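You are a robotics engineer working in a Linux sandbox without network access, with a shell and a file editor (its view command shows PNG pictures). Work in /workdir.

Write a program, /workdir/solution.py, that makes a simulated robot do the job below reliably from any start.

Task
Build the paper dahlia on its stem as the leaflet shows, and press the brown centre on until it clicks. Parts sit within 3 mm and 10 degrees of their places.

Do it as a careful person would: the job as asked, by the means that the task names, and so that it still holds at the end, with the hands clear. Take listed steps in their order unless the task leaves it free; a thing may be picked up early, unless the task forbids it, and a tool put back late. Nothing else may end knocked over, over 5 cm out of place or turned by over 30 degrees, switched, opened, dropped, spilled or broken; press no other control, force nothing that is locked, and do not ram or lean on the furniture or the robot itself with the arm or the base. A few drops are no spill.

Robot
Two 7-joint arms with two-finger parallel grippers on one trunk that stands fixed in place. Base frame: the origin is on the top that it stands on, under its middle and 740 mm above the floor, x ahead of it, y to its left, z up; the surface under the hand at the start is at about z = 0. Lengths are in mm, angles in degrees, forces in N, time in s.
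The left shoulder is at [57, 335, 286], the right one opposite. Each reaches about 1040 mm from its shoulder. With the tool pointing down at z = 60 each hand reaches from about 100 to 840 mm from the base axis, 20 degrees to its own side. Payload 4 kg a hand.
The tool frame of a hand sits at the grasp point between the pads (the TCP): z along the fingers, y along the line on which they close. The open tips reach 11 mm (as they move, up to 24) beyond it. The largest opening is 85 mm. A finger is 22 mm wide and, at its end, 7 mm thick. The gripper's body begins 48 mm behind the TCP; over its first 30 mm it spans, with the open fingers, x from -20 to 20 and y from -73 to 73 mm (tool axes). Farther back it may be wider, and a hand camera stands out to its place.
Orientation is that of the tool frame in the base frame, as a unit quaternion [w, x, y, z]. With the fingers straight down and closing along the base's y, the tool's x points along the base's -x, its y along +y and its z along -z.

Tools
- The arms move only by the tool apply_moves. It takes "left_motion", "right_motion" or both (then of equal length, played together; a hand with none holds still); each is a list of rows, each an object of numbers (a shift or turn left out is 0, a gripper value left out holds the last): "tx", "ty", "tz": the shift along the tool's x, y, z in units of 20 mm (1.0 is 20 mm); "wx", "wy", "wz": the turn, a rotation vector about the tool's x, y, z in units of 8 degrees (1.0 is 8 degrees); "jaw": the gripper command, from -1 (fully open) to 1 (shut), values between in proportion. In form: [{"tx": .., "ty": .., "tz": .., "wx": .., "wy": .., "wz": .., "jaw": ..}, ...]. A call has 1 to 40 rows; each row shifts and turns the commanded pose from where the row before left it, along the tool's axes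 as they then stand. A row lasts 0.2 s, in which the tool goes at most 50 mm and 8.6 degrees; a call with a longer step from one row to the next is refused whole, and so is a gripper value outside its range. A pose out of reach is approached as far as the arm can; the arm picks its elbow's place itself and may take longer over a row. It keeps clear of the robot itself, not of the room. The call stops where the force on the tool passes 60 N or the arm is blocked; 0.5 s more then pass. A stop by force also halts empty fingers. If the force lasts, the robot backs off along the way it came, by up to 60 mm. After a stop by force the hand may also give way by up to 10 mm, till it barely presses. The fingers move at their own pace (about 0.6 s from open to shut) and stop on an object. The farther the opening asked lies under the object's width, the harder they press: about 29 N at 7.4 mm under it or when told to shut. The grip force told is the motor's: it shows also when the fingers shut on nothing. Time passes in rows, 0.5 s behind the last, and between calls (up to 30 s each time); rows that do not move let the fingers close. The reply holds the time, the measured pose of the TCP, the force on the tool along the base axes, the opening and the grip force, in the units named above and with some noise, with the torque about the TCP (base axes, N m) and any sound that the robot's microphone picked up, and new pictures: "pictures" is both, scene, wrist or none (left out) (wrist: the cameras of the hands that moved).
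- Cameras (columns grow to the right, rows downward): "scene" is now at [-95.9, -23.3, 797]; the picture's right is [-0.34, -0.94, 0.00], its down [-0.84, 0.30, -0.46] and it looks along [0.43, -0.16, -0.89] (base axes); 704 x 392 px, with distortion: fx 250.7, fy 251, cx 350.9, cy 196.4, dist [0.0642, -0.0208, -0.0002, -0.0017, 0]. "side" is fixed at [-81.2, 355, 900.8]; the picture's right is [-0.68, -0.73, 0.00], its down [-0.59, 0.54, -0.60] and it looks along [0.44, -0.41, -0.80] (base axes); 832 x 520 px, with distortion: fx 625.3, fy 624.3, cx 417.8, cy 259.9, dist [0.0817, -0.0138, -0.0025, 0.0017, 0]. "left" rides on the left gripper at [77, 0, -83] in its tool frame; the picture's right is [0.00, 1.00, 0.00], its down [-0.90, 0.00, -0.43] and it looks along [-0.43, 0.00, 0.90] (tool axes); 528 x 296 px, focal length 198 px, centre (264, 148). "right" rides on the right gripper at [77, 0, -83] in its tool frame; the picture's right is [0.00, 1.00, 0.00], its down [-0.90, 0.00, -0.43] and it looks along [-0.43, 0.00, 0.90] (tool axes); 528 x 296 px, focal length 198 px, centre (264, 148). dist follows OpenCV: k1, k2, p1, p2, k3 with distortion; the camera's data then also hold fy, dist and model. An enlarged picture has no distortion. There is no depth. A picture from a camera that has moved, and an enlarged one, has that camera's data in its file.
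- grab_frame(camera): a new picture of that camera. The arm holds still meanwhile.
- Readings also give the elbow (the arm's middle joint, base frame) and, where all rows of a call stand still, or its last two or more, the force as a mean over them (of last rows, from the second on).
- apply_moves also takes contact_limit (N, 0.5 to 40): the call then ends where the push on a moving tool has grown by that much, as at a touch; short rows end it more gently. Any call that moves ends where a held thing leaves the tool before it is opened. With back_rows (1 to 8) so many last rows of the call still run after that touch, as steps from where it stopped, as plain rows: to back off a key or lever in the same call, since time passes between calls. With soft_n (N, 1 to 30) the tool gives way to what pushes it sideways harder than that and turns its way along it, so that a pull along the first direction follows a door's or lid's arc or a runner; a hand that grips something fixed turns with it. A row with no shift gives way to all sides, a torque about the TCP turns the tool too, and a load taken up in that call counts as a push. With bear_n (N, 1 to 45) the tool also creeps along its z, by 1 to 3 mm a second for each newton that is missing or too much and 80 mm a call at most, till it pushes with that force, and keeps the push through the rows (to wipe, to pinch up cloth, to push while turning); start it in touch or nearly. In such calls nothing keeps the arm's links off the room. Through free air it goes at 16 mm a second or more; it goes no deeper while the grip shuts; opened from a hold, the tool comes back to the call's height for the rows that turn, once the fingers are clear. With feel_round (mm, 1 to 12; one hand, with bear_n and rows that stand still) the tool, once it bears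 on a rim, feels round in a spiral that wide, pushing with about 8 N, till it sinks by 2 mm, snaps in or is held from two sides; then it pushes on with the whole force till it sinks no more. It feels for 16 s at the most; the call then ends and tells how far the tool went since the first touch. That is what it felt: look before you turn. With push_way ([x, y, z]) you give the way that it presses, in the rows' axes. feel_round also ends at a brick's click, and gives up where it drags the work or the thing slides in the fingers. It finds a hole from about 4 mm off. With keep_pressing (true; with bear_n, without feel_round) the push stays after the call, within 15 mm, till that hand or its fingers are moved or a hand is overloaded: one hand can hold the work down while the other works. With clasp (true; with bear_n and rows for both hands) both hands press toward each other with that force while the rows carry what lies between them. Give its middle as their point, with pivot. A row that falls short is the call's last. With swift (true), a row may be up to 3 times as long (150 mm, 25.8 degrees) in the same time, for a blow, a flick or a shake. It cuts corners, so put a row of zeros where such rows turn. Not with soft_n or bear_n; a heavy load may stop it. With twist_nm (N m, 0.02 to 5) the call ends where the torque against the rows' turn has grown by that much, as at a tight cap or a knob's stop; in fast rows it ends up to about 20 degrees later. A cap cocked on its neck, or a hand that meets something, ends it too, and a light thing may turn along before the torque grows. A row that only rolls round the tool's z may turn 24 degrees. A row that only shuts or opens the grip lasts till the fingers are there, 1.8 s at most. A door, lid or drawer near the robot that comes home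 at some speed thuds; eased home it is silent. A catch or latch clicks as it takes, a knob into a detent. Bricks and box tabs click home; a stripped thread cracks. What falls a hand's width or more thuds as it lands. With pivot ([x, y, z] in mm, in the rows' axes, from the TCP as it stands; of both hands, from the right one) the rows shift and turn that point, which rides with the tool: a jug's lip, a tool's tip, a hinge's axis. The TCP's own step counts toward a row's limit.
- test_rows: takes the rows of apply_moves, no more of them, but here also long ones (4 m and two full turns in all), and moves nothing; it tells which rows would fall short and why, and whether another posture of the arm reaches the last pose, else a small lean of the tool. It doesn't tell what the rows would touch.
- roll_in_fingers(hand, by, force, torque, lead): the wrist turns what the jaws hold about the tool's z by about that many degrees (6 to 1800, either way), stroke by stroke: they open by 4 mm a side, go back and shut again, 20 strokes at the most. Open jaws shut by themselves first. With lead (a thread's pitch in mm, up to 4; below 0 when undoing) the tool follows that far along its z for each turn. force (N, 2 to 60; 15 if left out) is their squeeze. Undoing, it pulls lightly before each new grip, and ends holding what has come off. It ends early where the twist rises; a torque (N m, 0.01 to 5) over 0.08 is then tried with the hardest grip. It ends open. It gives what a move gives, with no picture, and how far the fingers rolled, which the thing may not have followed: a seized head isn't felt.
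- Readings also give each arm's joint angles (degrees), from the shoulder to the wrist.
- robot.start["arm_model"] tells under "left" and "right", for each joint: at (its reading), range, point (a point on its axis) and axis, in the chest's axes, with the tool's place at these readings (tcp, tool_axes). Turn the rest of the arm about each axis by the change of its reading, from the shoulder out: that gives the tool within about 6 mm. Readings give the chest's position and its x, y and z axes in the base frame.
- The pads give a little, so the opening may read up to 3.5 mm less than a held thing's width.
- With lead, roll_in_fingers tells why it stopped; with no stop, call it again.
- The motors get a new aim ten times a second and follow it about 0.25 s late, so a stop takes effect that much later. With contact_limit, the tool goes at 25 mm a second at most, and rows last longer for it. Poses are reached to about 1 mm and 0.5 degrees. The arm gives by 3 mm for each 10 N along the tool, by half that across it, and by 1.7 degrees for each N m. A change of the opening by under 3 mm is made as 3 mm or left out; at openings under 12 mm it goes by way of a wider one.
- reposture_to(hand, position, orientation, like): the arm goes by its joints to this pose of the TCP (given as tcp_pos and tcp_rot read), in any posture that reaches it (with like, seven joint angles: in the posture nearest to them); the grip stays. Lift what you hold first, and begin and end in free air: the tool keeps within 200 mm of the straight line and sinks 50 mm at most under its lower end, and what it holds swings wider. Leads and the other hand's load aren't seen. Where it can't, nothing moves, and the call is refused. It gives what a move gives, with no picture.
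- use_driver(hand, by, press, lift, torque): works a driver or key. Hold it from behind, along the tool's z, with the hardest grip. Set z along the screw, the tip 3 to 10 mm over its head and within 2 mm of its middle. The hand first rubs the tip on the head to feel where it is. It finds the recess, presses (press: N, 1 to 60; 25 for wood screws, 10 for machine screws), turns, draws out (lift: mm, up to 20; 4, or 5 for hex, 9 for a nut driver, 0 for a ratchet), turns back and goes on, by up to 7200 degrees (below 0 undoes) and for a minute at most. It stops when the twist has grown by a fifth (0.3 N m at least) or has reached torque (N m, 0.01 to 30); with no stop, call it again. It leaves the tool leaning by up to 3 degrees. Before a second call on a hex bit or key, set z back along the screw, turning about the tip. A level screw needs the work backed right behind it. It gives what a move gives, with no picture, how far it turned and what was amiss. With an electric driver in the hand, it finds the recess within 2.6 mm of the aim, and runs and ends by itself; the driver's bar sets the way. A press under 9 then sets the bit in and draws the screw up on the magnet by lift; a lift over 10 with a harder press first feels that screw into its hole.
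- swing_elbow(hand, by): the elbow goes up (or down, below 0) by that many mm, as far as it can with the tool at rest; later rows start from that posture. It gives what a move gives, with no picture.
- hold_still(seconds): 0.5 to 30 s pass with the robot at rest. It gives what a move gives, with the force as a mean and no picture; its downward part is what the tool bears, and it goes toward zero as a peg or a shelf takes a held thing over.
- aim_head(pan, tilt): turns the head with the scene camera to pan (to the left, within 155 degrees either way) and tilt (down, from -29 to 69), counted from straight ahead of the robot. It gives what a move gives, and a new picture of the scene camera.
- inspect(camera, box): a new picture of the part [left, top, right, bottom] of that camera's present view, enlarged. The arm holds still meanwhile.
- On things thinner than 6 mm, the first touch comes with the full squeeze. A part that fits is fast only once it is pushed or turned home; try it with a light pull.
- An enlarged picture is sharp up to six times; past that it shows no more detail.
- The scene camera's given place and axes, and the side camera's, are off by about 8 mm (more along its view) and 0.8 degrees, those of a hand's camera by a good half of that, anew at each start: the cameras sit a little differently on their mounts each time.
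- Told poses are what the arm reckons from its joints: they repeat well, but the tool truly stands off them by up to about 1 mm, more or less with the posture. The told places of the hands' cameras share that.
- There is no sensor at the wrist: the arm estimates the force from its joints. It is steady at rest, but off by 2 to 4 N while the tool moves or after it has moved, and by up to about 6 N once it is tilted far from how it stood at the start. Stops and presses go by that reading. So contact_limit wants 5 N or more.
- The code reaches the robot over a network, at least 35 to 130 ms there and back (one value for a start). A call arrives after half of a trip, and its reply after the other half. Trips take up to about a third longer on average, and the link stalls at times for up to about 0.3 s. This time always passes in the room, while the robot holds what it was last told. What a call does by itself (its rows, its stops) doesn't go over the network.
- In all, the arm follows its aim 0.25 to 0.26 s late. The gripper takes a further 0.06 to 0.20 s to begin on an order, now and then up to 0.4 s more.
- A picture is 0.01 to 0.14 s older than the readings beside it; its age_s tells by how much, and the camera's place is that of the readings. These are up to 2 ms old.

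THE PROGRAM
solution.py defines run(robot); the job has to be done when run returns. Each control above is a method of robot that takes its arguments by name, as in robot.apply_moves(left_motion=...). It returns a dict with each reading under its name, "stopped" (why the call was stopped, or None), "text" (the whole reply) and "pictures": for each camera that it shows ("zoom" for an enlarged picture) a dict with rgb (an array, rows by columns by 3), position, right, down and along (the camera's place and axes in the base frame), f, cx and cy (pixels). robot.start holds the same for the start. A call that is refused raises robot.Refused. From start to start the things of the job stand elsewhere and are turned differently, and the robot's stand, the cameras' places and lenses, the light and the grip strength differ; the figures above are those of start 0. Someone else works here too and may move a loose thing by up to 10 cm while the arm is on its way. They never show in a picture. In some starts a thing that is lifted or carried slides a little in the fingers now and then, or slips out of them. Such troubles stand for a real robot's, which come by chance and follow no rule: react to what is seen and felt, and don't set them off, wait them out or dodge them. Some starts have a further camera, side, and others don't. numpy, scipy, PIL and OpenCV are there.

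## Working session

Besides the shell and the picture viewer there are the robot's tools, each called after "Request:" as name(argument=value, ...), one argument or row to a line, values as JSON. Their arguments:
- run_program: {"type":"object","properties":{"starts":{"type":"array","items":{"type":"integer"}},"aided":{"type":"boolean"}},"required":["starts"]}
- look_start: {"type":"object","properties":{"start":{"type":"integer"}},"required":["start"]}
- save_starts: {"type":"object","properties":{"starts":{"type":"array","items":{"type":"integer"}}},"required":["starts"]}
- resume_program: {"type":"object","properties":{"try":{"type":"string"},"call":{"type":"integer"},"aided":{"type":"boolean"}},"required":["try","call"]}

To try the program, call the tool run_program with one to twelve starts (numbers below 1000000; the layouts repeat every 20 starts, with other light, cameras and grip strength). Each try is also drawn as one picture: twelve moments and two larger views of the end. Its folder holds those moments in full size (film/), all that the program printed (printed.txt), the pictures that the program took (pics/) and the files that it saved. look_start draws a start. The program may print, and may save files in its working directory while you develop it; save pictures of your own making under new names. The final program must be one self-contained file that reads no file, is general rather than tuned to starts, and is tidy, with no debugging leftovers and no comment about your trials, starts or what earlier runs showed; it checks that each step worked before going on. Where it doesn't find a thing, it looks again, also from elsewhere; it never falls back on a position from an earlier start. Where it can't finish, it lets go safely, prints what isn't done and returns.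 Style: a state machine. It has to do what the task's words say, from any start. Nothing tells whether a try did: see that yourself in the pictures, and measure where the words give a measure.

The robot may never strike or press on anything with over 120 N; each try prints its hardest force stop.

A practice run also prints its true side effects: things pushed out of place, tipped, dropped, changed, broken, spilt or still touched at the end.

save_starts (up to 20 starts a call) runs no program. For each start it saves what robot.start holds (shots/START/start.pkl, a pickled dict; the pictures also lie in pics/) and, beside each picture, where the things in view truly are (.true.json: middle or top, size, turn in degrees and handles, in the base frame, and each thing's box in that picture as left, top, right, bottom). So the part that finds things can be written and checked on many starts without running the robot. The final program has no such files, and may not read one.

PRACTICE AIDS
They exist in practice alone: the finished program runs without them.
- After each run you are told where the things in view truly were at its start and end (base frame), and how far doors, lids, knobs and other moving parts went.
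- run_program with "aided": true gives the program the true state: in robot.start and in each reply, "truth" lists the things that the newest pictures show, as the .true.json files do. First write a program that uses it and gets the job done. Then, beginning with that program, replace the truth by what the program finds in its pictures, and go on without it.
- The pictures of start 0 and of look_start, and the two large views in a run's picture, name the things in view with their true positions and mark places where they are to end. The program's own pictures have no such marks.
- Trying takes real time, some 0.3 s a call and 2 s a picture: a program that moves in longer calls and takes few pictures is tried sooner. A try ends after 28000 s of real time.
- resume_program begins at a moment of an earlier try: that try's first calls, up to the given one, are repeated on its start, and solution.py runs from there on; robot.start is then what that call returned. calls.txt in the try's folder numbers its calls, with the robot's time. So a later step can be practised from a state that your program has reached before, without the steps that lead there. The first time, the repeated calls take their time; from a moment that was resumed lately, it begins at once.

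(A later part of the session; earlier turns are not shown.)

```bash
cd /workdir && cat src/e_job.py
```

```text
# ---------------------------------------------------------------------------------------------
# The job
# ---------------------------------------------------------------------------------------------

class State(Enum):
    SURVEY = auto()
    CALIBRATE = auto()
    FIND = auto()
    EXAMINE = auto()
    GRASP = auto()
    LIFT = auto()
    DRAG = auto()
    SET_DOWN = auto()
    ALIGN = auto()
    THREAD = auto()
    SEAT = auto()
    VERIFY = auto()
    REGRIP = auto()
    TAKE_OFF = auto()
    PRESS = auto()
    UNWIND = auto()
    RECOVER = auto()
    DONE = auto()
    GIVEN_UP = auto()


MOST_SETBACKS = 16
MOST_TAKE_OFFS = 6
GOOD_SHARE, SURE_SHARE = 0.62, 0.8
MOST_SKEW = 14.0
MOST_LEAN, MOST_TIPPING_LEAN = 58.0, 103.0
MOST_MISTURN, MOST_DRIFT = 4.0, 7.5
WORKING_WINDING = 100.0
BACK_OFF, DRAG_LENGTH = 45.0, 80.0
HUB_SKEWS = range(-20, 21, 4)
OUTSIDE_SKEWS = (*HUB_SKEWS, *range(-45, -20, 5), *range(25, 90, 5), *range(90, 181, 15))
RESTING_COSTS = {0: 0, 10: 4, 20: 10, 28: 20, 90: 100, 70: 110, 105: 110, 122: 120}
TIPPING_COSTS = {62: 0, 70: 2, 78: 4, 85: 8, 92: 20, 99: 40}
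TIPPING_HEIGHT = 340.0
PRESSES = (25, 32, 40)
CALIBRATION_SHOTS = ((85, (0, 0, 40)), (45, (50, 0, 60)), (85, (0, 60, 60)), (85, (0, -60, 60)),
                     (130, (0, 0, 40)), (175, (50, 0, 100)), (225, (0, 0, 40)))
SEARCH_SHOTS = ((260, 420, 150), (300, 150, 240), (380, 170, 120), (200, 60, 60))


def grasp_of(part, spin, skew):
    """The hand's pose in the part's frame: spun about its axis and skewed about the closing line.

    Skewed fingers take a hub near their lower corner, which would else meet the petals too soon.
    """
    grip = part.grip
    pinch = Pose(UP * grip.pinch if skew <= 90 else part.middle)
    aside = np.clip(-0.5 * skew, -5.5, 5.5) if grip.on_hub else 0
    hand = Pose(axes=turn(0, 0, spin) @ turn(0, skew, 0))
    return pinch @ hand @ Pose((aside, 0, finger_length(grip.width) - grip.bite))


def rim_grasp_of(part, spin, skew):
    """The hand's pose in the frame of a ring that lies upside down, with its camera outward."""
    rim = part.rim
    tips = Pose(axes=turn(0, 0, spin + part.period / 2)) @ Pose((rim.out, 0, rim.pinch + rim.bite))
    hand = Pose(-UP * 11 * np.sin(np.radians(skew)), turn(0, 180 - skew, 0))
    return tips @ hand @ Pose(UP * finger_length(rim.width))


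def way_down(hand, direction):
    """From travel height to the hand's pose, the last stretch against this direction."""
    before = hand.shifted(BACK_OFF * direction)
    return before.raised_to(max(TRAVEL_HEIGHT, before.at[2])), before, hand


class Builder:
    """The state machine. Each state is a method that returns the next state.

    found is the pose in which the present part was last seen lying, held its pose in the hand.
    """

    def __init__(self, robot):
        self.robot = robot
        self.arms = [Arm(robot, 'left'), Arm(robot, 'right')]
        self.room = None
        self.calibrated = False
        self.scene_shift = np.zeros(3)
        self.todo = list(LEAFLET_ORDER)
        self.setbacks = 0
        self.misses = 0
        self.take_offs = 0
        self.leads = iter(())
        self.chosen = []
        self.shunned = []
        self.found = None
        self.held = None

    @property
    def part(self):
        return self.todo[0]

    @property
    def grip(self):
        return self.part.rim if self.part.rim and self.found.tilt > 130 else self.part.grip

    def run(self):
        state = State.SURVEY
        while state not in (State.DONE, State.GIVEN_UP):
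            try:
                state = getattr(self, state.name.lower())()
            except (Setback, self.robot.Refused) as setback:
                print(f'{self.part.name}, {state.name.lower()}: {setback}')
                self.setbacks += 1
                self.shunned += self.chosen[-1:]
                stuck = isinstance(setback, FellShort) and state is not State.UNWIND
                state = State.UNWIND if stuck else State.RECOVER
            if self.setbacks > MOST_SETBACKS:
                state = State.GIVEN_UP
        self.withdraw()
        if state is State.DONE:
            print('The dahlia is built and its centre has clicked on.')
        else:
            print('Not done: ' + ', '.join(part.name for part in self.todo))

    # States ------------------------------------------------------------------------------------

    def survey(self):
        self.room = Room(self.look_from_head())
        return State.CALIBRATE

    def calibrate(self):
        """Each hand looks at the stem from several sides, for its place and the camera's mount."""
        rough, places = self.room.stand, []
        for arm in self.arms:
            self.use(arm)
            arm.mount = np.zeros(6)
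            arm.travel(arm.wound(rough(UP * (PIN_TOP + 150)), 85))
            views = [arm.look(rough(UP * 95), 110)]
            rough = scan_edges(views[0], stand_edges, rough, 36, 2)
            for winding, shift in CALIBRATION_SHOTS:
                arm.go(arm.wound(rough(UP * PIN_TOP), winding) @ Pose(shift))
                views.append(arm.look(rough(UP * (PIN_TOP - 25)), 35))
            arm.mount, rough, share = calibrate(views, rough)
            if share < 0.45:
                raise Setback('the views of the stem do not agree')
            places.append(rough.at)
        if norm(places[0] - places[1]) > 6:
            raise Setback('the hands do not agree on the place of the stem')
        middle = np.mean(places, 0)
        for arm, place in zip(self.arms, places):
            arm.bias = place - middle
        self.scene_shift = middle - self.room.stand.at
        self.room.move_stand_to(middle)
        self.calibrated = True
        return State.FIND

    def find(self):
        top = TopView(self.look_from_head(self.fixtures()))
        others = {part: top.sightings(part) for part in self.todo[1:]}
        self.room.loose = {part: places[0] for part, places in others.items() if places}
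        self.leads = self.search(top)
        return State.EXAMINE

    def examine(self):
        """Measures the part from two sides at the next place where it may be."""
        lead = next(self.leads, None)
        if lead is None:
            raise Setback('it is nowhere in sight')
        views = self.look_twice(lead, self.part.radius + 25)
        self.found, share = locate(self.part, views, lead)
        if share < GOOD_SHARE:
            return State.EXAMINE
        return State.VERIFY if self.on_stem(self.found) else State.GRASP

    def grasp(self):
        """Hovers over the part, sees it once more, and feels its way down onto it."""
        way = self.choose(self.rim_options() if self.grip.out else self.grasp_options())
        if not way:
            return State.DRAG
        arm, part, grasp = self.arm, self.part, self.found.inverse() @ way[-1]
        arm.set_opening(self.grip.opened)
        arm.go(*way[:-1])

        view = arm.look(self.found(part.middle), part.radius + 12)
        guesses = [self.found.shifted([x, y, 0]) for x, y in product((-3, 0, 3), repeat=2)]
        pose, share = match(part, [view], guesses)
        if share < GOOD_SHARE:
            raise Setback('it has moved')

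        hand = self.spun_like(pose, self.found) @ grasp
        arm.settle(hand.shifted(BACK_OFF * hand.axis))
        if arm.feel(hand.shifted(8 * hand.axis).at - arm.pose.at) > 3:
            raise Setback('something is in the way of the fingers')
        self.close_on(pose, hand)
        return State.LIFT

    def lift(self):
        arm = self.arm
        way = [arm.pose.shifted(UP * 55)]
        outward = (self.found.at - self.room.stand.at) * [1, 1, 0]
        overhang = self.room.flower_radius() + self.part.radius + 12 - norm(outward)
        if overhang > 0 and self.found.at[2] < COLLAR_TOP:
            way = [arm.pose.shifted(UP * 20), arm.pose.shifted(UP * 30 + overhang * unit(outward))]
        arm.go(*way, step=12)
        arm.rise(step=30)
        self.measure_held()
        return State.ALIGN if self.well_held(MOST_SKEW) else State.SET_DOWN

    def drag(self):
        """Draws a part that cannot be grasped into the open, with the shut fingertips."""
        self.setbacks += 1
        way = self.choose(self.drag_options())
        if not way:
            raise Setback('no hand can get at it')
        arm, (*approach, start, end) = self.arm, way
        arm.set_opening(0)
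        arm.go(*approach)
        arm.feel(start.at - arm.pose.at, limit=5)
        arm.feel(end.at - start.at, limit=8)
        arm.go(arm.pose.shifted(BACK_OFF * arm.pose.axis), step=8)
        return State.FIND

    def set_down(self):
        """Puts a badly held part on a free spot of the mat, from where it can be taken straight."""
        self.setbacks += 1
        way = self.choose(self.set_down_options())
        if not way:
            raise Setback('there is no place to put it down')
        self.arm.go(*way[:-1], step=25)
        self.arm.feel(way[-1].at - UP - self.arm.pose.at, limit=5)
        self.room.loose[self.part] = (self.arm.pose @ self.held).at
        self.let_go()
        self.arm.go(way[-3], step=25)
        return State.FIND

    def align(self):
        """Brings the hole over the pin's tip, with the petals pointing as the leaflet shows."""
        arm = self.arm
        dodge = turn(0, 0, 120 * self.misses) @ [1.5 * (self.misses > 1), 0, 0]
        over = self.room.stand(UP * (PIN_TOP + 10)) + arm.bias + dodge
        hand = self.hand_for(over, arm.wound(over, WORKING_WINDING))
        arm.travel(hand.raised_to(max(TRAVEL_HEIGHT, hand.at[2] + 20)), step=30)
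        for _ in range(6):
            arm.settle(self.hand_for(over, arm.pose))
            pose = self.measure_held()
            if not self.well_held(MOST_SKEW + 6):
                return State.SET_DOWN
            if norm((pose.at - over)[:2]) < 0.7 and pose.tilt < 2 and abs(self.misturn(pose)) < 2:
                return State.THREAD
        raise Setback('it does not come to rest over the pin')

    def thread(self):
        arm, seat = self.arm, self.room.seat(self.part)
        left = arm.feel(UP * (seat.at[2] + 4 - (arm.pose @ self.held).at[2]), limit=8)
        self.check_held()
        if left > 4:
            self.misses += 1
            raise Setback('it does not slide down the pin')
        return State.SEAT

    def seat(self):
        """Turns the part true just above its seat, lowers it and lets go."""
        arm, seat = self.arm, self.room.seat(self.part)
        for _ in range(3):
            self.found = self.measure_held()
            if abs(self.misturn(self.found)) < 1.5:
                break
            arm.go(arm.pose.turned(-UP * self.misturn(self.found), self.found.at), step=2)
        arm.feel(UP * (seat.at[2] - 0.5 - self.found.at[2]))
        self.let_go()
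        return State.VERIFY

    def verify(self):
        """Sees from above that the part sits at its height and points the right way."""
        arm, part, seat = self.arm, self.part, self.room.seat(self.part)
        arm.travel(arm.wound(seat.at + UP * 150, WORKING_WINDING))
        arm.set_opening(WIDE_OPEN)
        view = arm.look(seat(part.middle), part.radius + 15)
        guesses = [seat.shifted(arm.bias).spun(spin) for spin in np.arange(0, part.period, 6)]
        self.found, share = match(part, [view], [self.found, *guesses])
        if share < GOOD_SHARE or not self.on_stem(self.found):
            raise Setback('it is not on the stem')
        too_high = self.found.at[2] > seat.at[2] + (2.5 if part.is_ring else 5)
        if too_high or abs(self.misturn(self.found)) > MOST_MISTURN:
            return State.REGRIP
        if self.take_offs < MOST_TAKE_OFFS and not self.heard_click() and self.drifted_rings():
            return State.TAKE_OFF
        if part is CENTRE and not self.heard_click():
            return State.PRESS
        self.room.built.append(self.todo.pop(0))
        self.setbacks, self.misses, self.shunned = 0, 0, []
        return State.FIND if self.todo else State.DONE

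    def regrip(self):
        """Takes hold again of a part that sits too high on the stem or is turned wrongly."""
        self.setbacks += 1
        self.grip_on_stem()
        return State.THREAD

    def take_off(self):
        """Puts the topmost part back on the mat, to get at a ring under it."""
        self.take_offs += 1
        self.grip_on_stem()
        self.arm.go(self.arm.pose.raised_to(TRAVEL_HEIGHT), step=4)
        self.measure_held()
        self.set_down()
        self.todo.insert(0, self.room.built.pop())
        self.found = self.room.seat(self.part)
        return State.VERIFY

    def press(self):
        """Presses on the top of the centre with the shut fingertips until it clicks."""
        arm = self.arm
        arm.set_opening(0)
        arm.settle(Pose(self.found(UP * (CENTRE.height + finger_length(0) + 8)), arm.pose.axes))
        arm.feel(-11 * UP)
        for force in PRESSES:
            if not self.heard_click():
                arm.play([{'tz': 0.0}] * 6, bear_n=force)
        arm.go(arm.pose.shifted(UP * BACK_OFF), step=10)
        if not self.heard_click():
            raise Setback('it has not clicked')
        return State.VERIFY

    def unwind(self):
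        """Frees an arm that has run into its own limits."""
        self.arm.rise(step=8)
        self.arm.unwind()
        return State.RECOVER

    def recover(self):
        """Gets the hand clear and picks the job up where it stands."""
        arm = self.arm
        if self.held is not None and arm.holds(self.grip):
            arm.rise(step=8)
            worth_trying = self.setbacks % 4 and self.well_held(MOST_SKEW + 6)
            return State.ALIGN if worth_trying else State.SET_DOWN
        if self.held is not None:
            self.let_go()
        elif arm.pose.at[2] < TRAVEL_HEIGHT - 10:
            arm.go(arm.pose.shifted(BACK_OFF * arm.pose.axis), step=10)
        return State.FIND if self.calibrated else State.SURVEY

    def withdraw(self):
        """Gets clear, puts down what is still held, and parks both arms."""
        steps = [self.recover] if self.todo else []
        if self.held is not None and self.arm.holds(self.grip):
            steps.append(self.set_down)
        for step in steps + [arm.park for arm in self.arms]:
            try:
                step()
            except (Setback, self.robot.Refused) as setback:
                print(f'While withdrawing: {setback}')

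    # Looking -----------------------------------------------------------------------------------

    def look_from_head(self, hidden=()):
        for arm in self.arms:
            arm.park()
        pan = (0, 12, -12)[self.setbacks % 3]
        whole = View(self.robot.aim_head(pan=pan, tilt=60)['pictures']['scene'])
        middle, half = whole.project(np.array([330, 0, 0])), whole.focal * [0.85, 0.45]
        picture = enlarge(self.robot, 'scene', middle, half, whole.size)
        return View(picture, np.append(self.scene_shift @ whole.camera.axes, np.zeros(3)), hidden)

    def look_twice(self, lead, radius):
        """Views of a place from two sides, or none if no hand gets there."""
        hands, views = self.choose(self.viewpoints(lead)), []
        on_flower = lead[2] > COLLAR_TOP
        for hand in hands:
            self.arm.set_opening(WIDE_OPEN)
            self.arm.travel(hand)
            view = self.arm.look(lead, radius, self.lookalikes() if on_flower else self.fixtures())
            if on_flower and self.part is CENTRE:
                view.keep_dark(CENTRE.colour, 10 * view.scale(lead))
            views.append(view)
        return views

    def fixtures(self):
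        """The bodies that no loose part on the table can be seen through."""
        return [self.room.leaflet_body(), *self.room.flower_bodies()]

    def lookalikes(self):
        """The bodies that share a colour with the part."""
        leaves = [self.room.stand(LEAVES)] if self.part is CALYX else []
        return [self.room.leaflet_body(), *leaves]

    def search(self, top):
        """Yields places to examine: as seen from the head, the flower, as seen from the hands."""
        yield from top.sightings(self.part)[:3]
        flower = self.room.seat(self.part)(UP * 10)
        views = self.look_twice(flower, self.room.flower_radius() + 25)
        middle = colour_middle(self.part, views, flower)
        yield flower if middle is None or norm(middle - flower) > 120 else middle
        for arm, (x, y, winding) in product(self.arms, SEARCH_SHOTS):
            self.use(arm).travel(arm.wound((x, y * arm.sign, 320), winding))
            arm.set_opening(WIDE_OPEN)
            yield from TopView(arm.look(hidden=self.fixtures())).sightings(self.part)[:2]

    def measure_held(self):
        """Sees how the part sits in the fingers, and returns its pose."""
        arm = self.arm
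        pose, share = self.match_held(self.held)
        if share < GOOD_SHARE:
            pose, _ = locate(self.part, [arm.look()], arm.pose.at)
            pose, share = self.match_held(arm.pose.inverse() @ pose)
        if share < GOOD_SHARE or norm(pose.at - arm.pose.at) > 60 + self.grip.out:
            raise Setback('it is not in the fingers as it should be')
        self.held = arm.pose.inverse() @ pose
        return pose

    def match_held(self, held):
        """Matches the part near this pose in the hand, allowing for a slide between the pads."""
        def guesses(slides, skews, spins):
            pinch = held(UP * self.grip.pinch)
            return [arm.pose @ held.turned([0, skew, 0], pinch).shifted([slide, 0, 0]).spun(spin)
                    for slide, skew, spin in product(slides, skews, spins if part.is_ring else [0])]

        arm, part = self.arm, self.part
        view = arm.look((arm.pose @ held)(part.middle), part.radius + 15)
        view.focal[0] *= 1 - self.grip.give
        self.check_held()
        fit = match(part, [view], guesses([0], (0, -6, 6), (0, -7, 7)))
        if fit[1] > SURE_SHARE:
            return fit
        wider = guesses((-4, 4), (0, -10, 10, -22, 22), np.arange(0, part.period, 10))
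        return max(fit, match(part, [view], wider), key=lambda fit: fit[1])

    def drifted_rings(self):
        """The petal rings under the present part that have been turned out of true."""
        view = self.arm.look(self.room.seat(LARGE).at, LARGEST.radius + 10)
        part, pose, drifted = self.part, self.found, []
        for ring in self.room.built[:0:-1]:
            view.hide(part, pose)
            seat, give = self.room.seat(ring).shifted(self.arm.bias), (1.5, 1.5, 2, 2, 2, 4)
            turned = [seat.spun(spin) for spin in np.arange(6, ring.period, 6)]
            true, other = match(ring, [view], [seat], give), match(ring, [view], turned, give)
            part, (pose, share) = ring, other if other[1] > true[1] + 0.1 else true
            if share > GOOD_SHARE and abs(wrap(pose.yaw - seat.yaw, ring.period)) > MOST_DRIFT:
                drifted.append(ring)
        return drifted

    def on_stem(self, pose):
        x, y, z = self.room.stand.inverse()(pose.at)
        return np.hypot(x, y) < 5 and COLLAR_TOP - 5 < z < PIN_TOP and pose.tilt < 15

    def misturn(self, pose):
        return wrap(pose.yaw - self.room.stand.yaw, self.part.period)

    def spun_like(self, pose, other):
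        """The same pose of the part, spun about its axis to be as near to the other as can be."""
        spin = (pose.inverse() @ other).yaw
        return pose.spun(spin - wrap(spin, self.part.period))

    def heard_click(self):
        return any(word in arm.sounds for arm in self.arms for word in ('click', 'snap'))

    # Handling ----------------------------------------------------------------------------------

    def use(self, arm):
        if arm is not self.arm:
            self.arm.park()
            self.arm = arm
        return arm

    def grip_on_stem(self):
        arm, part = self.arm, self.part
        upright = Pose(self.found.at).spun(self.found.yaw)
        hand = self.spun_like(upright, arm.pose) @ grasp_of(part, 0, 0)
        arm.set_opening(part.grip.width + 5)
        arm.settle(hand.raised_to(self.room.stand.at[2] + PIN_TOP + BACK_OFF + 15))
        if arm.feel(hand.shifted(8 * UP).at - arm.pose.at) > 3:
            raise Setback('something is in the way of the fingers')
        self.close_on(self.found, hand)

    def close_on(self, pose, hand):
        """Feels the last few mm down to the hand's pose, and grips the part that lies at pose."""
        arm, grip = self.arm, self.grip
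        arm.settle(hand.shifted(8 * hand.axis))
        if arm.feel(-8 * hand.axis, limit=5) > grip.bite + min(self.setbacks / 4, 1):
            raise Setback('the fingers do not get deep enough')
        arm.close(grip)
        if not arm.holds(self.grip):
            arm.set_opening(grip.width + 4)
            raise Setback('the fingers have not closed on it')
        self.held = arm.pose.inverse() @ pose

    def check_held(self):
        if not self.arm.holds(self.grip):
            raise Setback('it has left the fingers')

    def well_held(self, most_skew):
        grip = self.grip
        bite = self.held(UP * grip.pinch)[2] + finger_length(grip.width)
        return self.held.tilt < most_skew and bite < grip.bite + 11

    def let_go(self):
        arm = self.arm
        arm.set_opening(min(self.grip.width + 4, WIDE_OPEN))
        self.held = None
        arm.go(arm.pose.shifted(BACK_OFF * arm.pose.axis), step=8)

    def hand_for(self, place, like):
        """The hand's pose that holds the part true at a place and is nearest in turn to like."""
        true = self.spun_like(Pose(place, self.room.stand.axes), like @ self.held)
        return true @ self.held.inverse()

    # Planning: each option is a cost, an arm and a way of hand poses ---------------------------

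    def viewpoints(self, lead):
        """Pairs of poses over a place, best for a hand that can also get down there and sees past
        the flower. Where there is no room for an upright hand, it leans away from the nearer base.
        """
        base = min((arm.shoulder for arm in self.arms), key=lambda shoulder: norm(shoulder - lead))
        outward = unit((lead - base) * [1, 1, 0])
        for arm, winding, slope in product(self.arms, range(50, 240, 20), (0, 0.35)):
            axis = UP + slope * outward
            above = lead + max(TRAVEL_HEIGHT - lead[2], 110) * axis
            hands = [arm.wound(above, winding + more).turned(lean_to(axis), above)
                     for more in (0, 80)]
            cameras = np.array([hand(HAND_CAMERA.at) for hand in hands])
            outlook = min(norm((cameras - self.room.stand.at)[:, :2]).min(), 220)
            cramped = np.clip(25 - arm.slack(Pose(lead + UP * 20)), 0, 30)
            yield 0.1 * (cramped - outlook) + 30 * slope, arm, hands

    def grasp_options(self):
        """Straight grasps are best. The stamens are taken with two long ones on each pad."""
        part, pose = self.part, self.found
        level_pinch = bearing(np.cross(UP, pose.axis) @ pose.axes) - 90 if pose.tilt > 3 else 0
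        first, pitch = (0, part.period) if part is STAMENS else (level_pinch, 15)
        spins = first + np.arange(0, 360, pitch)
        floor = pose(part.points)[:, 2].min()
        fingers = np.vstack(finger_bodies(part.grip.width)[:2])
        for spin, skew in product(spins, HUB_SKEWS if part.grip.on_hub else OUTSIDE_SKEWS):
            hand = pose @ grasp_of(part, spin, skew)
            if hand.tilt < MOST_LEAN and hand(fingers)[:, 2].min() > floor - 2:
                for arm in self.arms:
                    yield abs(skew) + 10 * (abs(skew) > MOST_SKEW), arm, way_down(hand, hand.axis)

    def rim_options(self):
        """The flat calyx is taken aslant, as it has to be turned farther than a cupped ring."""
        skew = 25 if self.part is CALYX else 0
        for spin, arm in product(np.arange(0, 359, self.part.period), self.arms):
            hand = self.found @ rim_grasp_of(self.part, spin, skew)
            if hand.tilt < MOST_LEAN:
                yield 0, arm, way_down(hand, hand.axis)

    def drag_options(self):
        """The fingertips go down behind the part's core and draw it to where there is most room."""
        core = self.found(UP * HUB_HEIGHT / 2)
        outward = unit((core - self.room.stand.at) * [1, 1, 0])
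        for pull in circle(1, 0, 12):
            cost = self.crowding(core + DRAG_LENGTH * pull) + self.crowding(core + 30 * pull)
            tips = core - (self.part.grip.width / 2 + 12) * pull
            for arm, slope, spin in product(self.arms, (0, 0.25, 0.5), range(0, 360, 30)):
                tips_up = Pose(tips, turn(*lean_to(UP + slope * outward))).spun(spin)
                hand = tips_up @ Pose(UP * finger_length(0))
                way = *way_down(hand, hand.axis), hand.shifted(DRAG_LENGTH * pull)
                yield cost + 5 * slope, arm, way

    def set_down_options(self):
        """Best so that the part comes to rest upright, else on its side, else however it hangs.

        A ring that is held by its rim is swung over and stood on edge, so that it tips upright.
        """
        part, room, held, tipping = self.part, self.room, self.held, self.grip.out > 0
        costs, most = (TIPPING_COSTS, MOST_TIPPING_LEAN) if tipping else (RESTING_COSTS, MOST_LEAN)
        skew = wrap(np.degrees(np.arctan2(-held.axis[0], held.axis[2])) - 90) + 90
        leans = {skew - np.copysign(tilt, skew): cost for tilt, cost in costs.items()}
        leans = {0: 200, **{lean: cost for lean, cost in leans.items() if abs(lean) < most}}
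        fingers = np.vstack(finger_bodies(self.grip.width)[:2])
        for x, y in product(range(-300, 301, 50), range(-100, 101, 50)):
            spot = room.mat((x, y, 0))
            if room.space(spot) < part.radius + 15 or room.mat_margin(spot) < 30:
                continue
            cost = self.crowding(spot) + 0.02 * norm((spot - self.arm.pose.at)[:2])
            for lean, spin in product(leans, range(0, 360, 20)):
                hand = Pose(axes=turn(0, 0, spin) @ turn(0, lean, 0))
                points = (hand @ held)(part.points)
                under = [*points[:, :2].mean(0), min(points[:, 2].min(), hand(fingers)[:, 2].min())]
                hand = hand.shifted(spot - under)
                way = way_down(hand, UP)
                if tipping:
                    hand = hand.shifted(-0.8 * part.radius * unit(hand.axis * [1, 1, 0]))
                    swing = [pose.raised_to(TIPPING_HEIGHT) for pose in (self.arm.pose, hand)]
                    way = *swing, *way_down(hand, UP)[1:]
                yield cost + leans[lean], self.arm, way

    def crowding(self, spot):
        """What it costs that a spot on the table is near things, the mat's edge or a shoulder."""
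        room, radius = self.room, self.part.radius
        slack = max(arm.slack(Pose(spot).raised_to(40)) for arm in self.arms)
        return (0.1 * max(radius + 60 - room.space(spot), 0) + 0.3 * max(30 - slack, 0)
                + 0.1 * max(radius - room.mat_margin(spot), 0)
                + 0.3 * max(150 - norm((spot - room.stand.at)[:2]), 0))

    def awkwardness(self, arm, way):
        """What it costs that a way runs close to things or to the limits of the arm."""
        slack, winding = min(arm.slack(hand) for hand in way), arm.winding(way[-1])
        if slack < 0 or not 40 < winding < 320:
            return np.inf
        balls = np.array([hand(HAND_BALLS[:, :3]) for hand in way])
        centres = np.vstack([np.linspace(*ends, 5) for ends in zip(balls, balls[1:])])
        gap = min(self.room.clearance(centres, HAND_BALLS[:, 3]).min(),
                  (centres[..., 2] - HAND_BALLS[:, 3]).min() - MAT_TOP)
        if gap < 4:
            return np.inf
        failures = sum(way[-1].is_near(hand, 30, 20) for hand in self.shunned)
        from_other_arm = norm((way[-1](WRIST) - arm.shoulder * [1, -1, 1])[:2])
        return (6 * failures + 0.25 * max(30 - gap, 0) + 0.1 * max(25 - slack, 0)
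                + 0.05 * max(260 - from_other_arm, 0) + 0.01 * abs(winding - 150)
                + 0.004 * norm(way[-1].at - arm.shoulder))

    def choose(self, options):
        """Takes the arm of the cheapest way that is clear and in reach, and returns that way."""
        queue = [(cost, index, False, arm, way) for index, (cost, arm, way) in enumerate(options)]
        heapq.heapify(queue)
        refused = []
        while queue and queue[0][0] < np.inf and len(refused) < 40:
            cost, index, rated, arm, way = heapq.heappop(queue)
            wrist = way[-1](WRIST)
            if not rated:
                heapq.heappush(queue, (cost + self.awkwardness(arm, way), index, True, arm, way))
            elif not any(arm is other and norm(wrist - place) < 12 for other, place in refused):
                if self.use(arm).reaches(*way, *way[-2::-1]):
                    self.chosen = way
                    return way
                refused.append((arm, wrist))
        return []


def run(robot):
    Builder(robot).run()
```

```bash
cd /workdir && cat src/a_geometry.py src/c_room.py src/d_arm.py
```

```text
"""Builds the paper dahlia on its stem and presses the brown centre on.

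The head camera finds the things on the table. The hand cameras, calibrated on the stem, measure
each part where it lies, in the fingers and on the stem, by matching a model of its shape.
Lengths are in mm, angles in degrees, forces in N.
"""
import heapq
from dataclasses import dataclass
from enum import Enum, auto
from itertools import product

import cv2
import numpy as np
from scipy.optimize import least_squares

# ---------------------------------------------------------------------------------------------
# Geometry
# ---------------------------------------------------------------------------------------------

UP = np.array([0.0, 0.0, 1.0])
FINGERS_DOWN = np.diag([-1.0, 1.0, -1.0])


def norm(vectors):
    return np.linalg.norm(vectors, axis=-1)


def unit(vectors):
    return vectors / np.maximum(norm(vectors), 1e-9)[..., None]


def wrap(angle, period=360.0):
    return (angle + period / 2) % period - period / 2


def bearing(vector):
    return np.degrees(np.arctan2(vector[1], vector[0]))


def turn(x, y, z):
    """The rotation matrix of a rotation vector."""
    return cv2.Rodrigues(np.radians([x, y, z]))[0]


def turn_vector(matrix):
    return np.degrees(cv2.Rodrigues(matrix)[0].ravel())


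def lean_to(axis):
    """The rotation vector that takes the vertical to this axis by the shortest way."""
    hinge = np.array([1e-7 - axis[1], axis[0], 0])
    return unit(hinge) * np.degrees(np.arctan2(norm(hinge), axis[2]))


def circle(radius, height, count):
    angles = np.arange(count) * 2 * np.pi / count
    return np.stack([radius * np.cos(angles), radius * np.sin(angles), np.full(count, height)], 1)


def solid(profile, count=32):
    """Points on a body of revolution, given as (radius, height) pairs."""
    return np.vstack([circle(radius, height, count) for radius, height in profile])


class Pose:
    """A place and three axes. Calling it maps points from its own frame to the outer one."""

    def __init__(self, at=(0, 0, 0), axes=np.eye(3)):
        self.at, self.axes = np.array(at, float), axes

    def __call__(self, points):
        return np.asarray(points) @ self.axes.T + self.at

    def __matmul__(self, other):
        return Pose(self(other.at), self.axes @ other.axes)

    def inverse(self):
        return Pose(-self.at @ self.axes, self.axes.T)

    def shifted(self, shift):
        return Pose(self.at + shift, self.axes)

    def raised_to(self, height):
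        return Pose([*self.at[:2], height], self.axes)

    def spun(self, angle):
        return Pose(self.at, self.axes @ turn(0, 0, angle))

    def turned(self, vector, pivot):
        """Turned by a rotation vector about a point, both in the outer frame."""
        return Pose(pivot, turn(*vector)) @ self.shifted(-pivot)

    def nudged(self, step):
        """Shifted by the first three numbers and turned by the last three, in the outer axes."""
        return Pose(self.at + step[:3], turn(*step[3:]) @ self.axes)

    def is_near(self, other, distance, angle):
        error = self.inverse() @ other
        return norm(error.at) < distance and norm(turn_vector(error.axes)) < angle

    @property
    def axis(self):
        return self.axes[:, 2]

    @property
    def tilt(self):
        return norm(lean_to(self.axis))

    @property
    def yaw(self):
        return bearing((turn(*-lean_to(self.axis)) @ self.axes)[:, 0])


# ---------------------------------------------------------------------------------------------
# The kit
# ---------------------------------------------------------------------------------------------

MAT_TOP = 9.0
STAND_FOOT = ((52, 0), (52, 28))
COLLAR_RADIUS, COLLAR_TOP = 12.0, 85.0
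PIN_TOP = 155.0
PIN = ((3, COLLAR_TOP), (3, PIN_TOP - 3), (1.5, PIN_TOP))
LEAVES = np.array(list(product((-69, 69), (-20, 20), (42, 72)))) @ turn(0, 0, 22).T
HUB_HEIGHT, HOLE_RADIUS = 10.0, 3.2
HUB = ((10, 0), (10, HUB_HEIGHT))
CAP = ((11.9, 0.4), (11.9, 20.8), (9, 25.5))
LEAFLET_HEIGHT, LEAFLET_SLOPE = 265.0, 0.52


def petal_ring(fold, length, slopes, half_widths, cup, short=None):
    """The four-cornered faces of a ring of petals, with a long petal along x.

    slopes and half_widths run from a petal's root to its tip, and cup says how far its edges curl
    up. With short (share of the length, rise at the root, extra slope), a shorter petal stands
    between each two long ones.
    """
    steps = length * np.array([0.2, 0.2, 0.15, 0.15, 0.15, 0.15])
    width = np.array(half_widths)
    curl = cup * width ** 2 / width.max()
    kinds = []
    for share, rise, steeper in [(1, 0, 0)] + ([short] if short else []):
        slope = np.radians(np.add(slopes, steeper))
        out = 8.5 + np.append(0, np.cumsum(share * steps * np.cos(slope)))
        up = 1.5 + rise + np.append(0, np.cumsum(share * steps * np.sin(slope)))
        bend = np.interp(np.arange(7), np.arange(6) + 0.5, slope)
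        edge = np.stack([out - curl * np.sin(bend), width, up + curl * np.cos(bend)], 1)
        kinds.append(np.stack([edge, np.stack([out, 0 * out, up], 1), edge * [1, -1, 1]], 1))
    petals = kinds * fold
    mesh = np.array([petal @ turn(0, 0, 360 * k / len(petals)).T for k, petal in enumerate(petals)])
    corners = [mesh[:, :-1, :-1], mesh[:, 1:, :-1], mesh[:, 1:, 1:], mesh[:, :-1, 1:]]
    return np.stack(corners, 3).reshape(-1, 4, 3)


@dataclass
class Colour:
    hue: tuple
    saturation: tuple


@dataclass
class Grip:
    """How a part is held.

    The pads close at the height pinch, as far as out from its axis, and reach bite beyond. Once
    they touch it they are told to close by squeeze, which narrows the part by the share give.
    """
    width: float
    pinch: float
    bite: float
    opened: float
    squeeze: float
    give: float = 0.0
    out: float = 0.0

    @property
    def on_hub(self):
        return self.pinch < HUB_HEIGHT and not self.out


@dataclass(eq=False)
class Part:
    """A part's frame has its origin under the middle of its core and its z along the hole.

    rim is the grip across two long petals, for a ring that lies upside down.
    """
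    name: str
    colour: Colour
    fold: int
    faces: np.ndarray
    core: tuple
    grip: Grip
    rim: Grip = None

    def __post_init__(self):
        self.points = np.vstack([self.faces.reshape(-1, 3), solid(self.core)])
        self.radius = norm(self.points[:, :2]).max()
        self.height = self.points[:, 2].max()
        self.middle = UP * self.height / 2
        self.period = 360 / self.fold
        self.is_ring = len(self.faces) > 0


def hub_grip(bite):
    return Grip(width=20, pinch=8, bite=bite, opened=25, squeeze=8)


def rim_grip(width, out, pinch):
    return Grip(width, pinch, bite=4, opened=min(width + 8, 85), squeeze=3.4, out=out)


LEAF_GREEN = Colour((68, 128), (0.42, 1))
MAT_GREEN = Colour((135, 185), (0.18, 0.8))

CALYX = Part('calyx', LEAF_GREEN, 6,
             petal_ring(6, 46.4, (10, 5, 3, 2, 5, 2), (2.1, 3.5, 4.9, 7.3, 10.5, 7.2, 1.7), 0.09),
             HUB, hub_grip(4), rim_grip(61, 37, 5.5))
LARGEST = Part('largest petal ring', Colour((312, 344), (0.6, 1)), 7,
               petal_ring(7, 73.8, (1, 5, 9, 12, 13, 9), (3.7, 5.9, 8.4, 13.1, 13.4, 7.8, 0.5),
                          0.13, (0.92, 0.7, 0.8)),
               HUB, hub_grip(4), rim_grip(77, 60, 8.5))
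LARGE = Part('large petal ring', Colour((345, 366), (0.72, 1)), 7,
             petal_ring(7, 62.5, (-2, 8, 19, 28, 33, 27), (3.5, 5.3, 8.4, 13.7, 13.9, 8.4, 2.3),
                        0.1, (0.924, 0.5, 1.8)),
             HUB, hub_grip(3.7), rim_grip(68, 54, 16))
MEDIUM = Part('medium petal ring', Colour((5, 30), (0.55, 1)), 6,
              petal_ring(6, 57.3, (2, 15, 31, 46, 52, 44), (2.6, 5.1, 8.2, 12.2, 11.5, 6.3, 1),
                         0.14, (0.933, 0.6, 2.6)),
              HUB, hub_grip(3.3), rim_grip(63, 43, 24))
SMALL = Part('small petal ring', Colour((335, 378), (0.17, 0.68)), 6,
             petal_ring(6, 49.5, (0, 9, 40, 60, 72, 69), (2.7, 3.5, 5.7, 8.9, 9.6, 6.6, 2),
                        0.38, (0.96, -0.1, 3.9)),
             HUB, hub_grip(3), rim_grip(52, 38, 24))
STAMENS = Part('stamen ring', Colour((30, 62), (0.5, 1)), 10,
               petal_ring(10, 29.1, (-4, 38, 59, 70, 80, 83), (2.4, 1.5, 2.3, 2.9, 2.9, 2.3, 1.4),
                          0.39, (0.951, 0.6, 3.8)),
               HUB, Grip(width=48.8, pinch=21, bite=6, opened=56, squeeze=3.4, give=0.014))
CENTRE = Part('brown centre', Colour((2, 36), (0.5, 1)), 360, np.zeros((0, 4, 3)),
              CAP, Grip(width=24, pinch=20, bite=6, opened=36, squeeze=8))

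LEAFLET_ORDER = (CALYX, LARGEST, LARGE, MEDIUM, SMALL, STAMENS, CENTRE)


# ---------------------------------------------------------------------------------------------
# The table
# ---------------------------------------------------------------------------------------------

class Setback(Exception):
    """A step has not worked."""


class FellShort(Setback):
    """An arm has not got to where it was sent."""


class TopView:
    """A view redrawn as a map of the table."""

    PITCH = 2.0
    GRID = np.stack(np.meshgrid(np.arange(40, 700, PITCH), np.arange(-640, 640, PITCH), MAT_TOP,
                                indexing='ij'), -1)[:, :, 0]

    def __init__(self, view):
        pixels = view.project(self.GRID)
        self.shown = view.shows(pixels)
        self.hsv = cv2.cvtColor(sample(view.image, pixels) / 255, cv2.COLOR_RGB2HSV)
        self.whiteness = self.hsv[..., 2] * (1 - self.hsv[..., 1])

    def patches(self, mask, gap, speck):
        """The points of each patch, largest first, with gaps closed and specks removed."""
        mask = (mask & self.shown).astype(np.uint8)
        mask = cv2.morphologyEx(mask, cv2.MORPH_CLOSE, disc(gap / self.PITCH))
        mask = cv2.morphologyEx(mask, cv2.MORPH_OPEN, disc(speck / self.PITCH))
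        count, labels = cv2.connectedComponents(mask)
        return sorted((self.GRID[labels == k] for k in range(1, count)), key=len, reverse=True)

    def whiteness_near(self, point):
        return np.percentile(self.whiteness[norm(self.GRID - point) < 55], 85)

    def sightings(self, part):
        """The places where this part may lie, the likeliest first."""
        def oddness(patch):
            return abs(np.log(len(patch) * self.PITCH ** 2 / (2.8 * part.radius ** 2)))

        patches = self.patches(coloured(self.hsv, part.colour), gap=0.4 * part.radius, speck=10)
        likely = sorted((patch for patch in patches if oddness(patch) < 1.6), key=oddness)
        return [patch.mean(0) + part.middle for patch in likely]


class Room:
    """Where the mat, the stand, the leaflet and the parts are."""

    ROBOT_POSTS = (((57, 335), 50, 0, 335), ((57, -335), 50, 0, 335), ((0, 0), 60, 0, 800))

    def __init__(self, view):
        top = TopView(view)
        self.mat, self.mat_reach = self.find_mat(top)
        self.stand = self.find_stand(top, view)
        self.leaflet, self.leaflet_reach = self.find_leaflet(top)
        self.built, self.loose = [], {}

    @staticmethod
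    def find_mat(top):
        patches = top.patches(coloured(top.hsv, MAT_GREEN), gap=20, speck=30)
        if not patches:
            raise Setback('the mat is not in sight')
        middle, sides, angle = cv2.minAreaRect(patches[0][:, :2].astype(np.float32))
        to_the_right = wrap(angle + 90 * (sides[1] > sides[0]) + 90, 180) - 90
        return Pose([*middle, MAT_TOP]).spun(to_the_right), np.sort(sides)[::-1] / 2

    def find_stand(self, top, view):
        """The stand is the green thing over a pale foot. It stands square on the mat."""
        greens = [patch.mean(0) for patch in top.patches(coloured(top.hsv, LEAF_GREEN), 30, 10)]
        greens = [point for point in greens if self.mat_margin(point) > 0]
        leaves = max(greens, key=top.whiteness_near, default=None)
        if leaves is None or top.whiteness_near(leaves) < 1.3 * np.median(top.whiteness):
            raise Setback('the stand is not in sight')
        ray = leaves - view.camera.at
        under = leaves + ray * [1, 1, 0] * LEAVES[:, 2].mean() / ray[2]
        return scan_edges(view, stand_edges, Pose(under, self.mat.axes), 30, 2)

    def find_leaflet(self, top):
        """The pose of the middle of the leaflet's lower edge, and half its width."""
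        level = (top.whiteness_near(self.stand.at) + np.median(top.whiteness)) / 2
        paper = (top.whiteness > level) & (top.hsv[..., 1] < 0.3)
        behind_stand = top.GRID[..., 0] > self.stand.at[0] + 100
        patches = top.patches(paper & behind_stand, gap=30, speck=20)
        if not patches:
            raise Setback('the leaflet is not in sight')
        sheet = patches[0]
        sides = sheet[sheet[:, 0] < sheet[:, 0].min() + 40, 1]
        lanes = np.unique(sides)[10:-10]
        fronts = np.array([sheet[sheet[:, 1] == lane, 0].min() for lane in lanes])
        half = len(lanes) // 2
        slope = np.median((fronts[-half:] - fronts[:half]) / (lanes[-half:] - lanes[:half]))
        middle = [np.median(fronts - slope * (lanes - lanes.mean())), lanes.mean(), 0]
        return Pose(middle).spun(-np.degrees(np.arctan(slope))), np.ptp(sides) / 2

    def move_stand_to(self, place):
        """Corrects the map by the stand's place as the hand cameras have measured it."""
        shift = place - self.stand.at
        self.stand = self.stand.shifted(shift)
        self.mat = self.mat.shifted(shift)
        self.leaflet = self.leaflet.shifted(shift)

    def mat_margin(self, point):
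        return (self.mat_reach - np.abs(self.mat.inverse()(point)[:2])).min()

    def seat(self, part):
        return self.stand.shifted(UP * (COLLAR_TOP + HUB_HEIGHT * LEAFLET_ORDER.index(part)))

    def flower_radius(self):
        return max([norm(LEAVES[:, :2]).max()] + [part.radius for part in self.built])

    def leaflet_body(self):
        reach = self.leaflet_reach + 10
        corners = product((-reach, reach), (0, LEAFLET_HEIGHT + 10))
        return self.leaflet([(LEAFLET_SLOPE * height, side, height) for side, height in corners])

    def flower_bodies(self):
        stem = solid(((COLLAR_RADIUS, 0), (COLLAR_RADIUS, COLLAR_TOP), (5, PIN_TOP)))
        parts = [self.seat(part)(1.08 * part.points) for part in self.built]
        return [self.stand(stem), self.stand(LEAVES)] + parts

    def posts(self):
        """Upright cylinders (axis, radius, foot, top) round the robot's trunk and the things."""
        axis, floor = self.stand.at[:2], self.stand.at[2]
        yield from self.ROBOT_POSTS
        yield axis, 68, 0, floor + LEAVES[:, 2].max()
        yield axis, COLLAR_RADIUS, 0, floor + PIN_TOP
        for part in self.built:
            yield axis, part.radius, self.seat(part).at[2], self.seat(part).at[2] + part.height
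        for part, place in self.loose.items():
            yield place[:2], part.radius + 5, 0, MAT_TOP + part.height

    def clearance(self, centres, radii):
        """The least gap between these balls and the posts or the leaflet."""
        gaps = []
        for axis, radius, foot, top in self.posts():
            aside = np.maximum(norm(centres[..., :2] - axis) - radius, 0)
            gaps.append(np.hypot(aside, centres[..., 2] - np.clip(centres[..., 2], foot, top)))
        x, y, z = np.moveaxis(self.leaflet.inverse()(centres), -1, 0)
        outside = [(LEAFLET_SLOPE * z - x) / np.hypot(1, LEAFLET_SLOPE),
                   np.abs(y) - self.leaflet_reach, z - LEAFLET_HEIGHT]
        gaps.append(norm(np.maximum(np.stack(outside, -1), 0)))
        return (np.min(gaps, 0) - radii).min(-1)

    def space(self, spot):
        """The radius that is free around a spot on the table."""
        return self.clearance(np.array([(*spot[:2], height) for height in (30, 120)]), 0)

# ---------------------------------------------------------------------------------------------
# The arms
#
# A hand's pose has its origin at the TCP, z towards the wrist and y along the closing line.
# ---------------------------------------------------------------------------------------------

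WIDE_OPEN = 85.0
TRAVEL_HEIGHT = 230.0
WRIST = np.array([0, 0, 309.4])
WRIST_RANGE = (252.0, 724.0)
HAND_CAMERA = Pose((-77, 0, 83), turn(0, 154.5, 0) @ turn(0, 0, 90))
HAND_FOCAL, HAND_PICTURE = 198.0, np.array([528, 296])
HAND_BALLS = np.array([(0, -40, 62, 26), (0, 40, 62, 26), (-82, -10, 92, 25), (-82, 10, 92, 25),
                       (-55, -25, 175, 30), (-55, 25, 175, 30),
                       *((0, 0, height, 48) for height in range(110, 340, 45))])


def finger_length(opening):
    """How far the fingertips reach beyond the TCP."""
    return np.interp(opening, (19, 25, 40, 55, 70, 85), (24, 23.8, 22.6, 20, 16.2, 10.8))


def finger_bodies(opening):
    """Convex bodies around the fingers and their links."""
    tip, pad = -finger_length(opening), opening / 2
    finger = [(12, pad, tip - 1), (12, pad + 8.5, tip - 1), (9, pad + 15, tip + 5),
              (12, pad, tip + 44), (10, pad + 17, tip + 44)]
    links = [(19, pad, tip + 47), (10, pad + 38, tip + 43), (22, 5, 66), (16, 0.45 * pad + 60, 64)]
    return [np.vstack([np.multiply(body, (front, side, 1)) for front in (1, -1)])
            for body in (finger, links) for side in (1, -1)]


def enlarge(robot, camera, middle, half, size):
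    """A new picture of the box around a pixel, as far as it lies within the camera's view."""
    middle = np.clip(middle, 0, size)
    box = np.clip([middle - half, middle + half], 0, size).round().astype(int)
    return robot.inspect(camera=camera, box=box.ravel().tolist())['pictures']['zoom']


def row_of(change):
    """The row of apply_moves that changes a hand's pose like this."""
    numbers = [*FINGERS_DOWN @ change.at / 20, *FINGERS_DOWN @ turn_vector(change.axes) / 8]
    return dict(zip(('tx', 'ty', 'tz', 'wx', 'wy', 'wz'), map(float, numbers)))


class Arm:
    """One arm. mount corrects its camera's pose, and bias is its error in placing the stem."""

    def __init__(self, robot, side):
        self.robot, self.side = robot, side
        self.sign = 1 if side == 'left' else -1
        self.shoulder = np.array([57, 335 * self.sign, 286])
        self.rest = Pose((400, 500 * self.sign, 420)).spun(70 * self.sign)
        self.mount = np.zeros(6)
        self.bias = np.zeros(3)
        self.sounds = ''
        self.note(robot.start)
        self.asked_opening = self.opening
        self.plain_posture = list(robot.start[f'{side}_joint angles'])
        self.home = self.wound((420, 260 * self.sign, 380), 40)

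    def note(self, reply):
        w, *vector = reply[f'{self.side}_tcp_rot']
        angle = np.degrees(2 * np.arctan2(norm(vector), w))
        tool = turn(*angle * unit(np.array(vector)))
        self.pose = Pose(reply[f'{self.side}_tcp_pos'], tool @ FINGERS_DOWN)
        self.opening = reply[f'{self.side}_width']
        self.grip_force = reply[f'{self.side}_grasp_force']
        self.last_joint = reply[f'{self.side}_joint angles'][-1]
        self.sounds += str(reply.get('heard', ''))

    def heading(self, pose):
        return bearing(pose(WRIST) - self.shoulder)

    def winding(self, pose):
        """How far the wrist is rolled from the end of its range: 0 to 360."""
        return self.sign * (pose.yaw - self.heading(pose)) % 360

    def wound(self, at, winding):
        """The upright hand at this place, with the wrist rolled that far."""
        return Pose(at).spun(self.heading(Pose(at)) + self.sign * winding)

    def slack(self, pose):
        """How far the wrist is from being too near the shoulder or too far from it."""
        distance = norm(pose(WRIST) - self.shoulder)
        return min(distance - WRIST_RANGE[0], WRIST_RANGE[1] - distance)

    def rows(self, goals, step, angle):
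        """Rows that lead through the goals and roll the wrist the way that its range allows."""
        here, rows = self.pose, []
        guess = self.heading(here) + self.sign * (180 - self.last_joint)
        yaw = guess + wrap(here.yaw - guess)
        for goal in goals:
            roll = wrap(goal.yaw - yaw)
            if abs(roll) > 30:
                roll = self.heading(goal) + self.sign * self.winding(goal) - yaw
            start, lean, shift = here.at, lean_to(here.axis), goal.at - here.at
            tip = lean_to(goal.axis) - lean
            count = int(max(norm(shift) / step, (abs(roll) + norm(tip)) / angle)) + 1
            for share in np.arange(1, count + 1) / count:
                axes = turn(*lean + share * tip) @ turn(0, 0, yaw + share * roll)
                there = Pose(start + share * shift, axes)
                rows.append(row_of(here.inverse() @ there))
                here = there
            yaw += roll
        return rows

    def play(self, rows, **limits):
        """Returns why the rows were stopped, or None."""
        for first in range(0, len(rows), 40):
            motion = {f'{self.side}_motion': rows[first:first + 40]}
            reply = self.robot.apply_moves(**motion, **limits)
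            self.note(reply)
            if reply['stopped']:
                return reply['stopped']
        return None

    def reaches(self, *goals):
        reply = self.robot.test_rows(**{f'{self.side}_motion': self.rows(goals, 150, 40)})
        return 'short' not in reply['text']

    def go(self, *goals, step=45):
        stopped = self.play(self.rows(goals, step, 8))
        if stopped:
            raise Setback(f'the {self.side} arm was stopped: {stopped}')
        if not self.pose.is_near(goals[-1], 25, 10):
            raise FellShort(f'the {self.side} arm fell short')

    def rise(self, step):
        """Goes up to travel height, righting the hand and veering where it cannot go straight."""
        if self.pose.at[2] < TRAVEL_HEIGHT - 10:
            top = self.pose.raised_to(TRAVEL_HEIGHT)
            veer = unit(self.rest.at - top.at)
            others = [Pose(top.at + far * veer).spun(top.yaw) for far in (0, 50, 100)]
            self.go(next(filter(self.reaches, [top, *others]), top), step=step)

    def travel(self, goal, step=45):
        """Goes to a goal at travel height or above."""
        self.rise(step)
        self.go(goal, step=step)

    def park(self):
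        if norm(self.pose.at - self.rest.at) > 30:
            self.travel(self.rest)

    def unwind(self):
        """Goes by the joints to a plain posture, out of one that leaves no way on."""
        vector = turn_vector(self.home.axes @ FINGERS_DOWN)
        half = np.radians(norm(vector) / 2)
        orientation = np.append(np.cos(half), np.sin(half) * unit(vector))
        self.note(self.robot.reposture_to(hand=self.side, position=self.home.at.tolist(),
                                          orientation=orientation.tolist(),
                                          like=self.plain_posture))

    def settle(self, goal):
        """Creeps up on a nearby goal, against the friction of the joints."""
        for _ in range(6):
            if self.pose.is_near(goal, 0.45, 0.6):
                return
            error = goal.at - self.pose.at
            self.go(goal.shifted(-0.25 * error * (norm(error) < 2)), step=10)

    def feel(self, shift, limit=6):
        """Shifts the hand gently and returns how much of the way a touch has left undone."""
        goal, way, left = self.pose.shifted(shift), unit(shift), np.inf
        for _ in range(4):
            stopped = self.play(self.rows([goal], 2, 2), contact_limit=limit)
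            before, left = left, (goal.at - self.pose.at) @ way
            if not stopped or left < 2.5 or before - left < 1:
                break
            self.go(self.pose.shifted(-3 * way))
        return left

    def set_opening(self, opening):
        if max(abs(opening - self.opening), abs(opening - self.asked_opening)) > 3:
            self.asked_opening = opening
            self.play([{'jaw': float(1 - 2 * opening / WIDE_OPEN)}])

    def close(self, grip):
        """Narrows the opening try by try until the pads just touch, so that they do not strike."""
        for opening in grip.width - 0.6 * np.arange(1, 10):
            self.set_opening(opening + 4)
            self.set_opening(opening)
            if self.grip_force > 0.6 or self.opening > opening + 0.9:
                break
        self.set_opening(opening - grip.squeeze)

    def holds(self, grip):
        return self.asked_opening + 1.2 < self.opening < grip.width + 3

    def look(self, point=None, radius=None, hidden=()):
        """A view from the hand's camera, enlarged around the point if there is one."""
        self.note(self.robot.hold_still(seconds=0.5))
        if point is None:
            picture = self.robot.grab_frame(camera=self.side)['pictures'][self.side]
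        else:
            x, y, depth = (self.pose @ HAND_CAMERA).inverse()(point)
            middle = HAND_PICTURE / 2 + HAND_FOCAL * np.array([x, y]) / depth
            half = max(HAND_FOCAL * radius / depth, 25)
            picture = enlarge(self.robot, self.side, middle, half, HAND_PICTURE)
        fingers = [self.pose(body) for body in finger_bodies(self.opening)]
        return View(picture, self.mount, [*hidden, *fingers])
```

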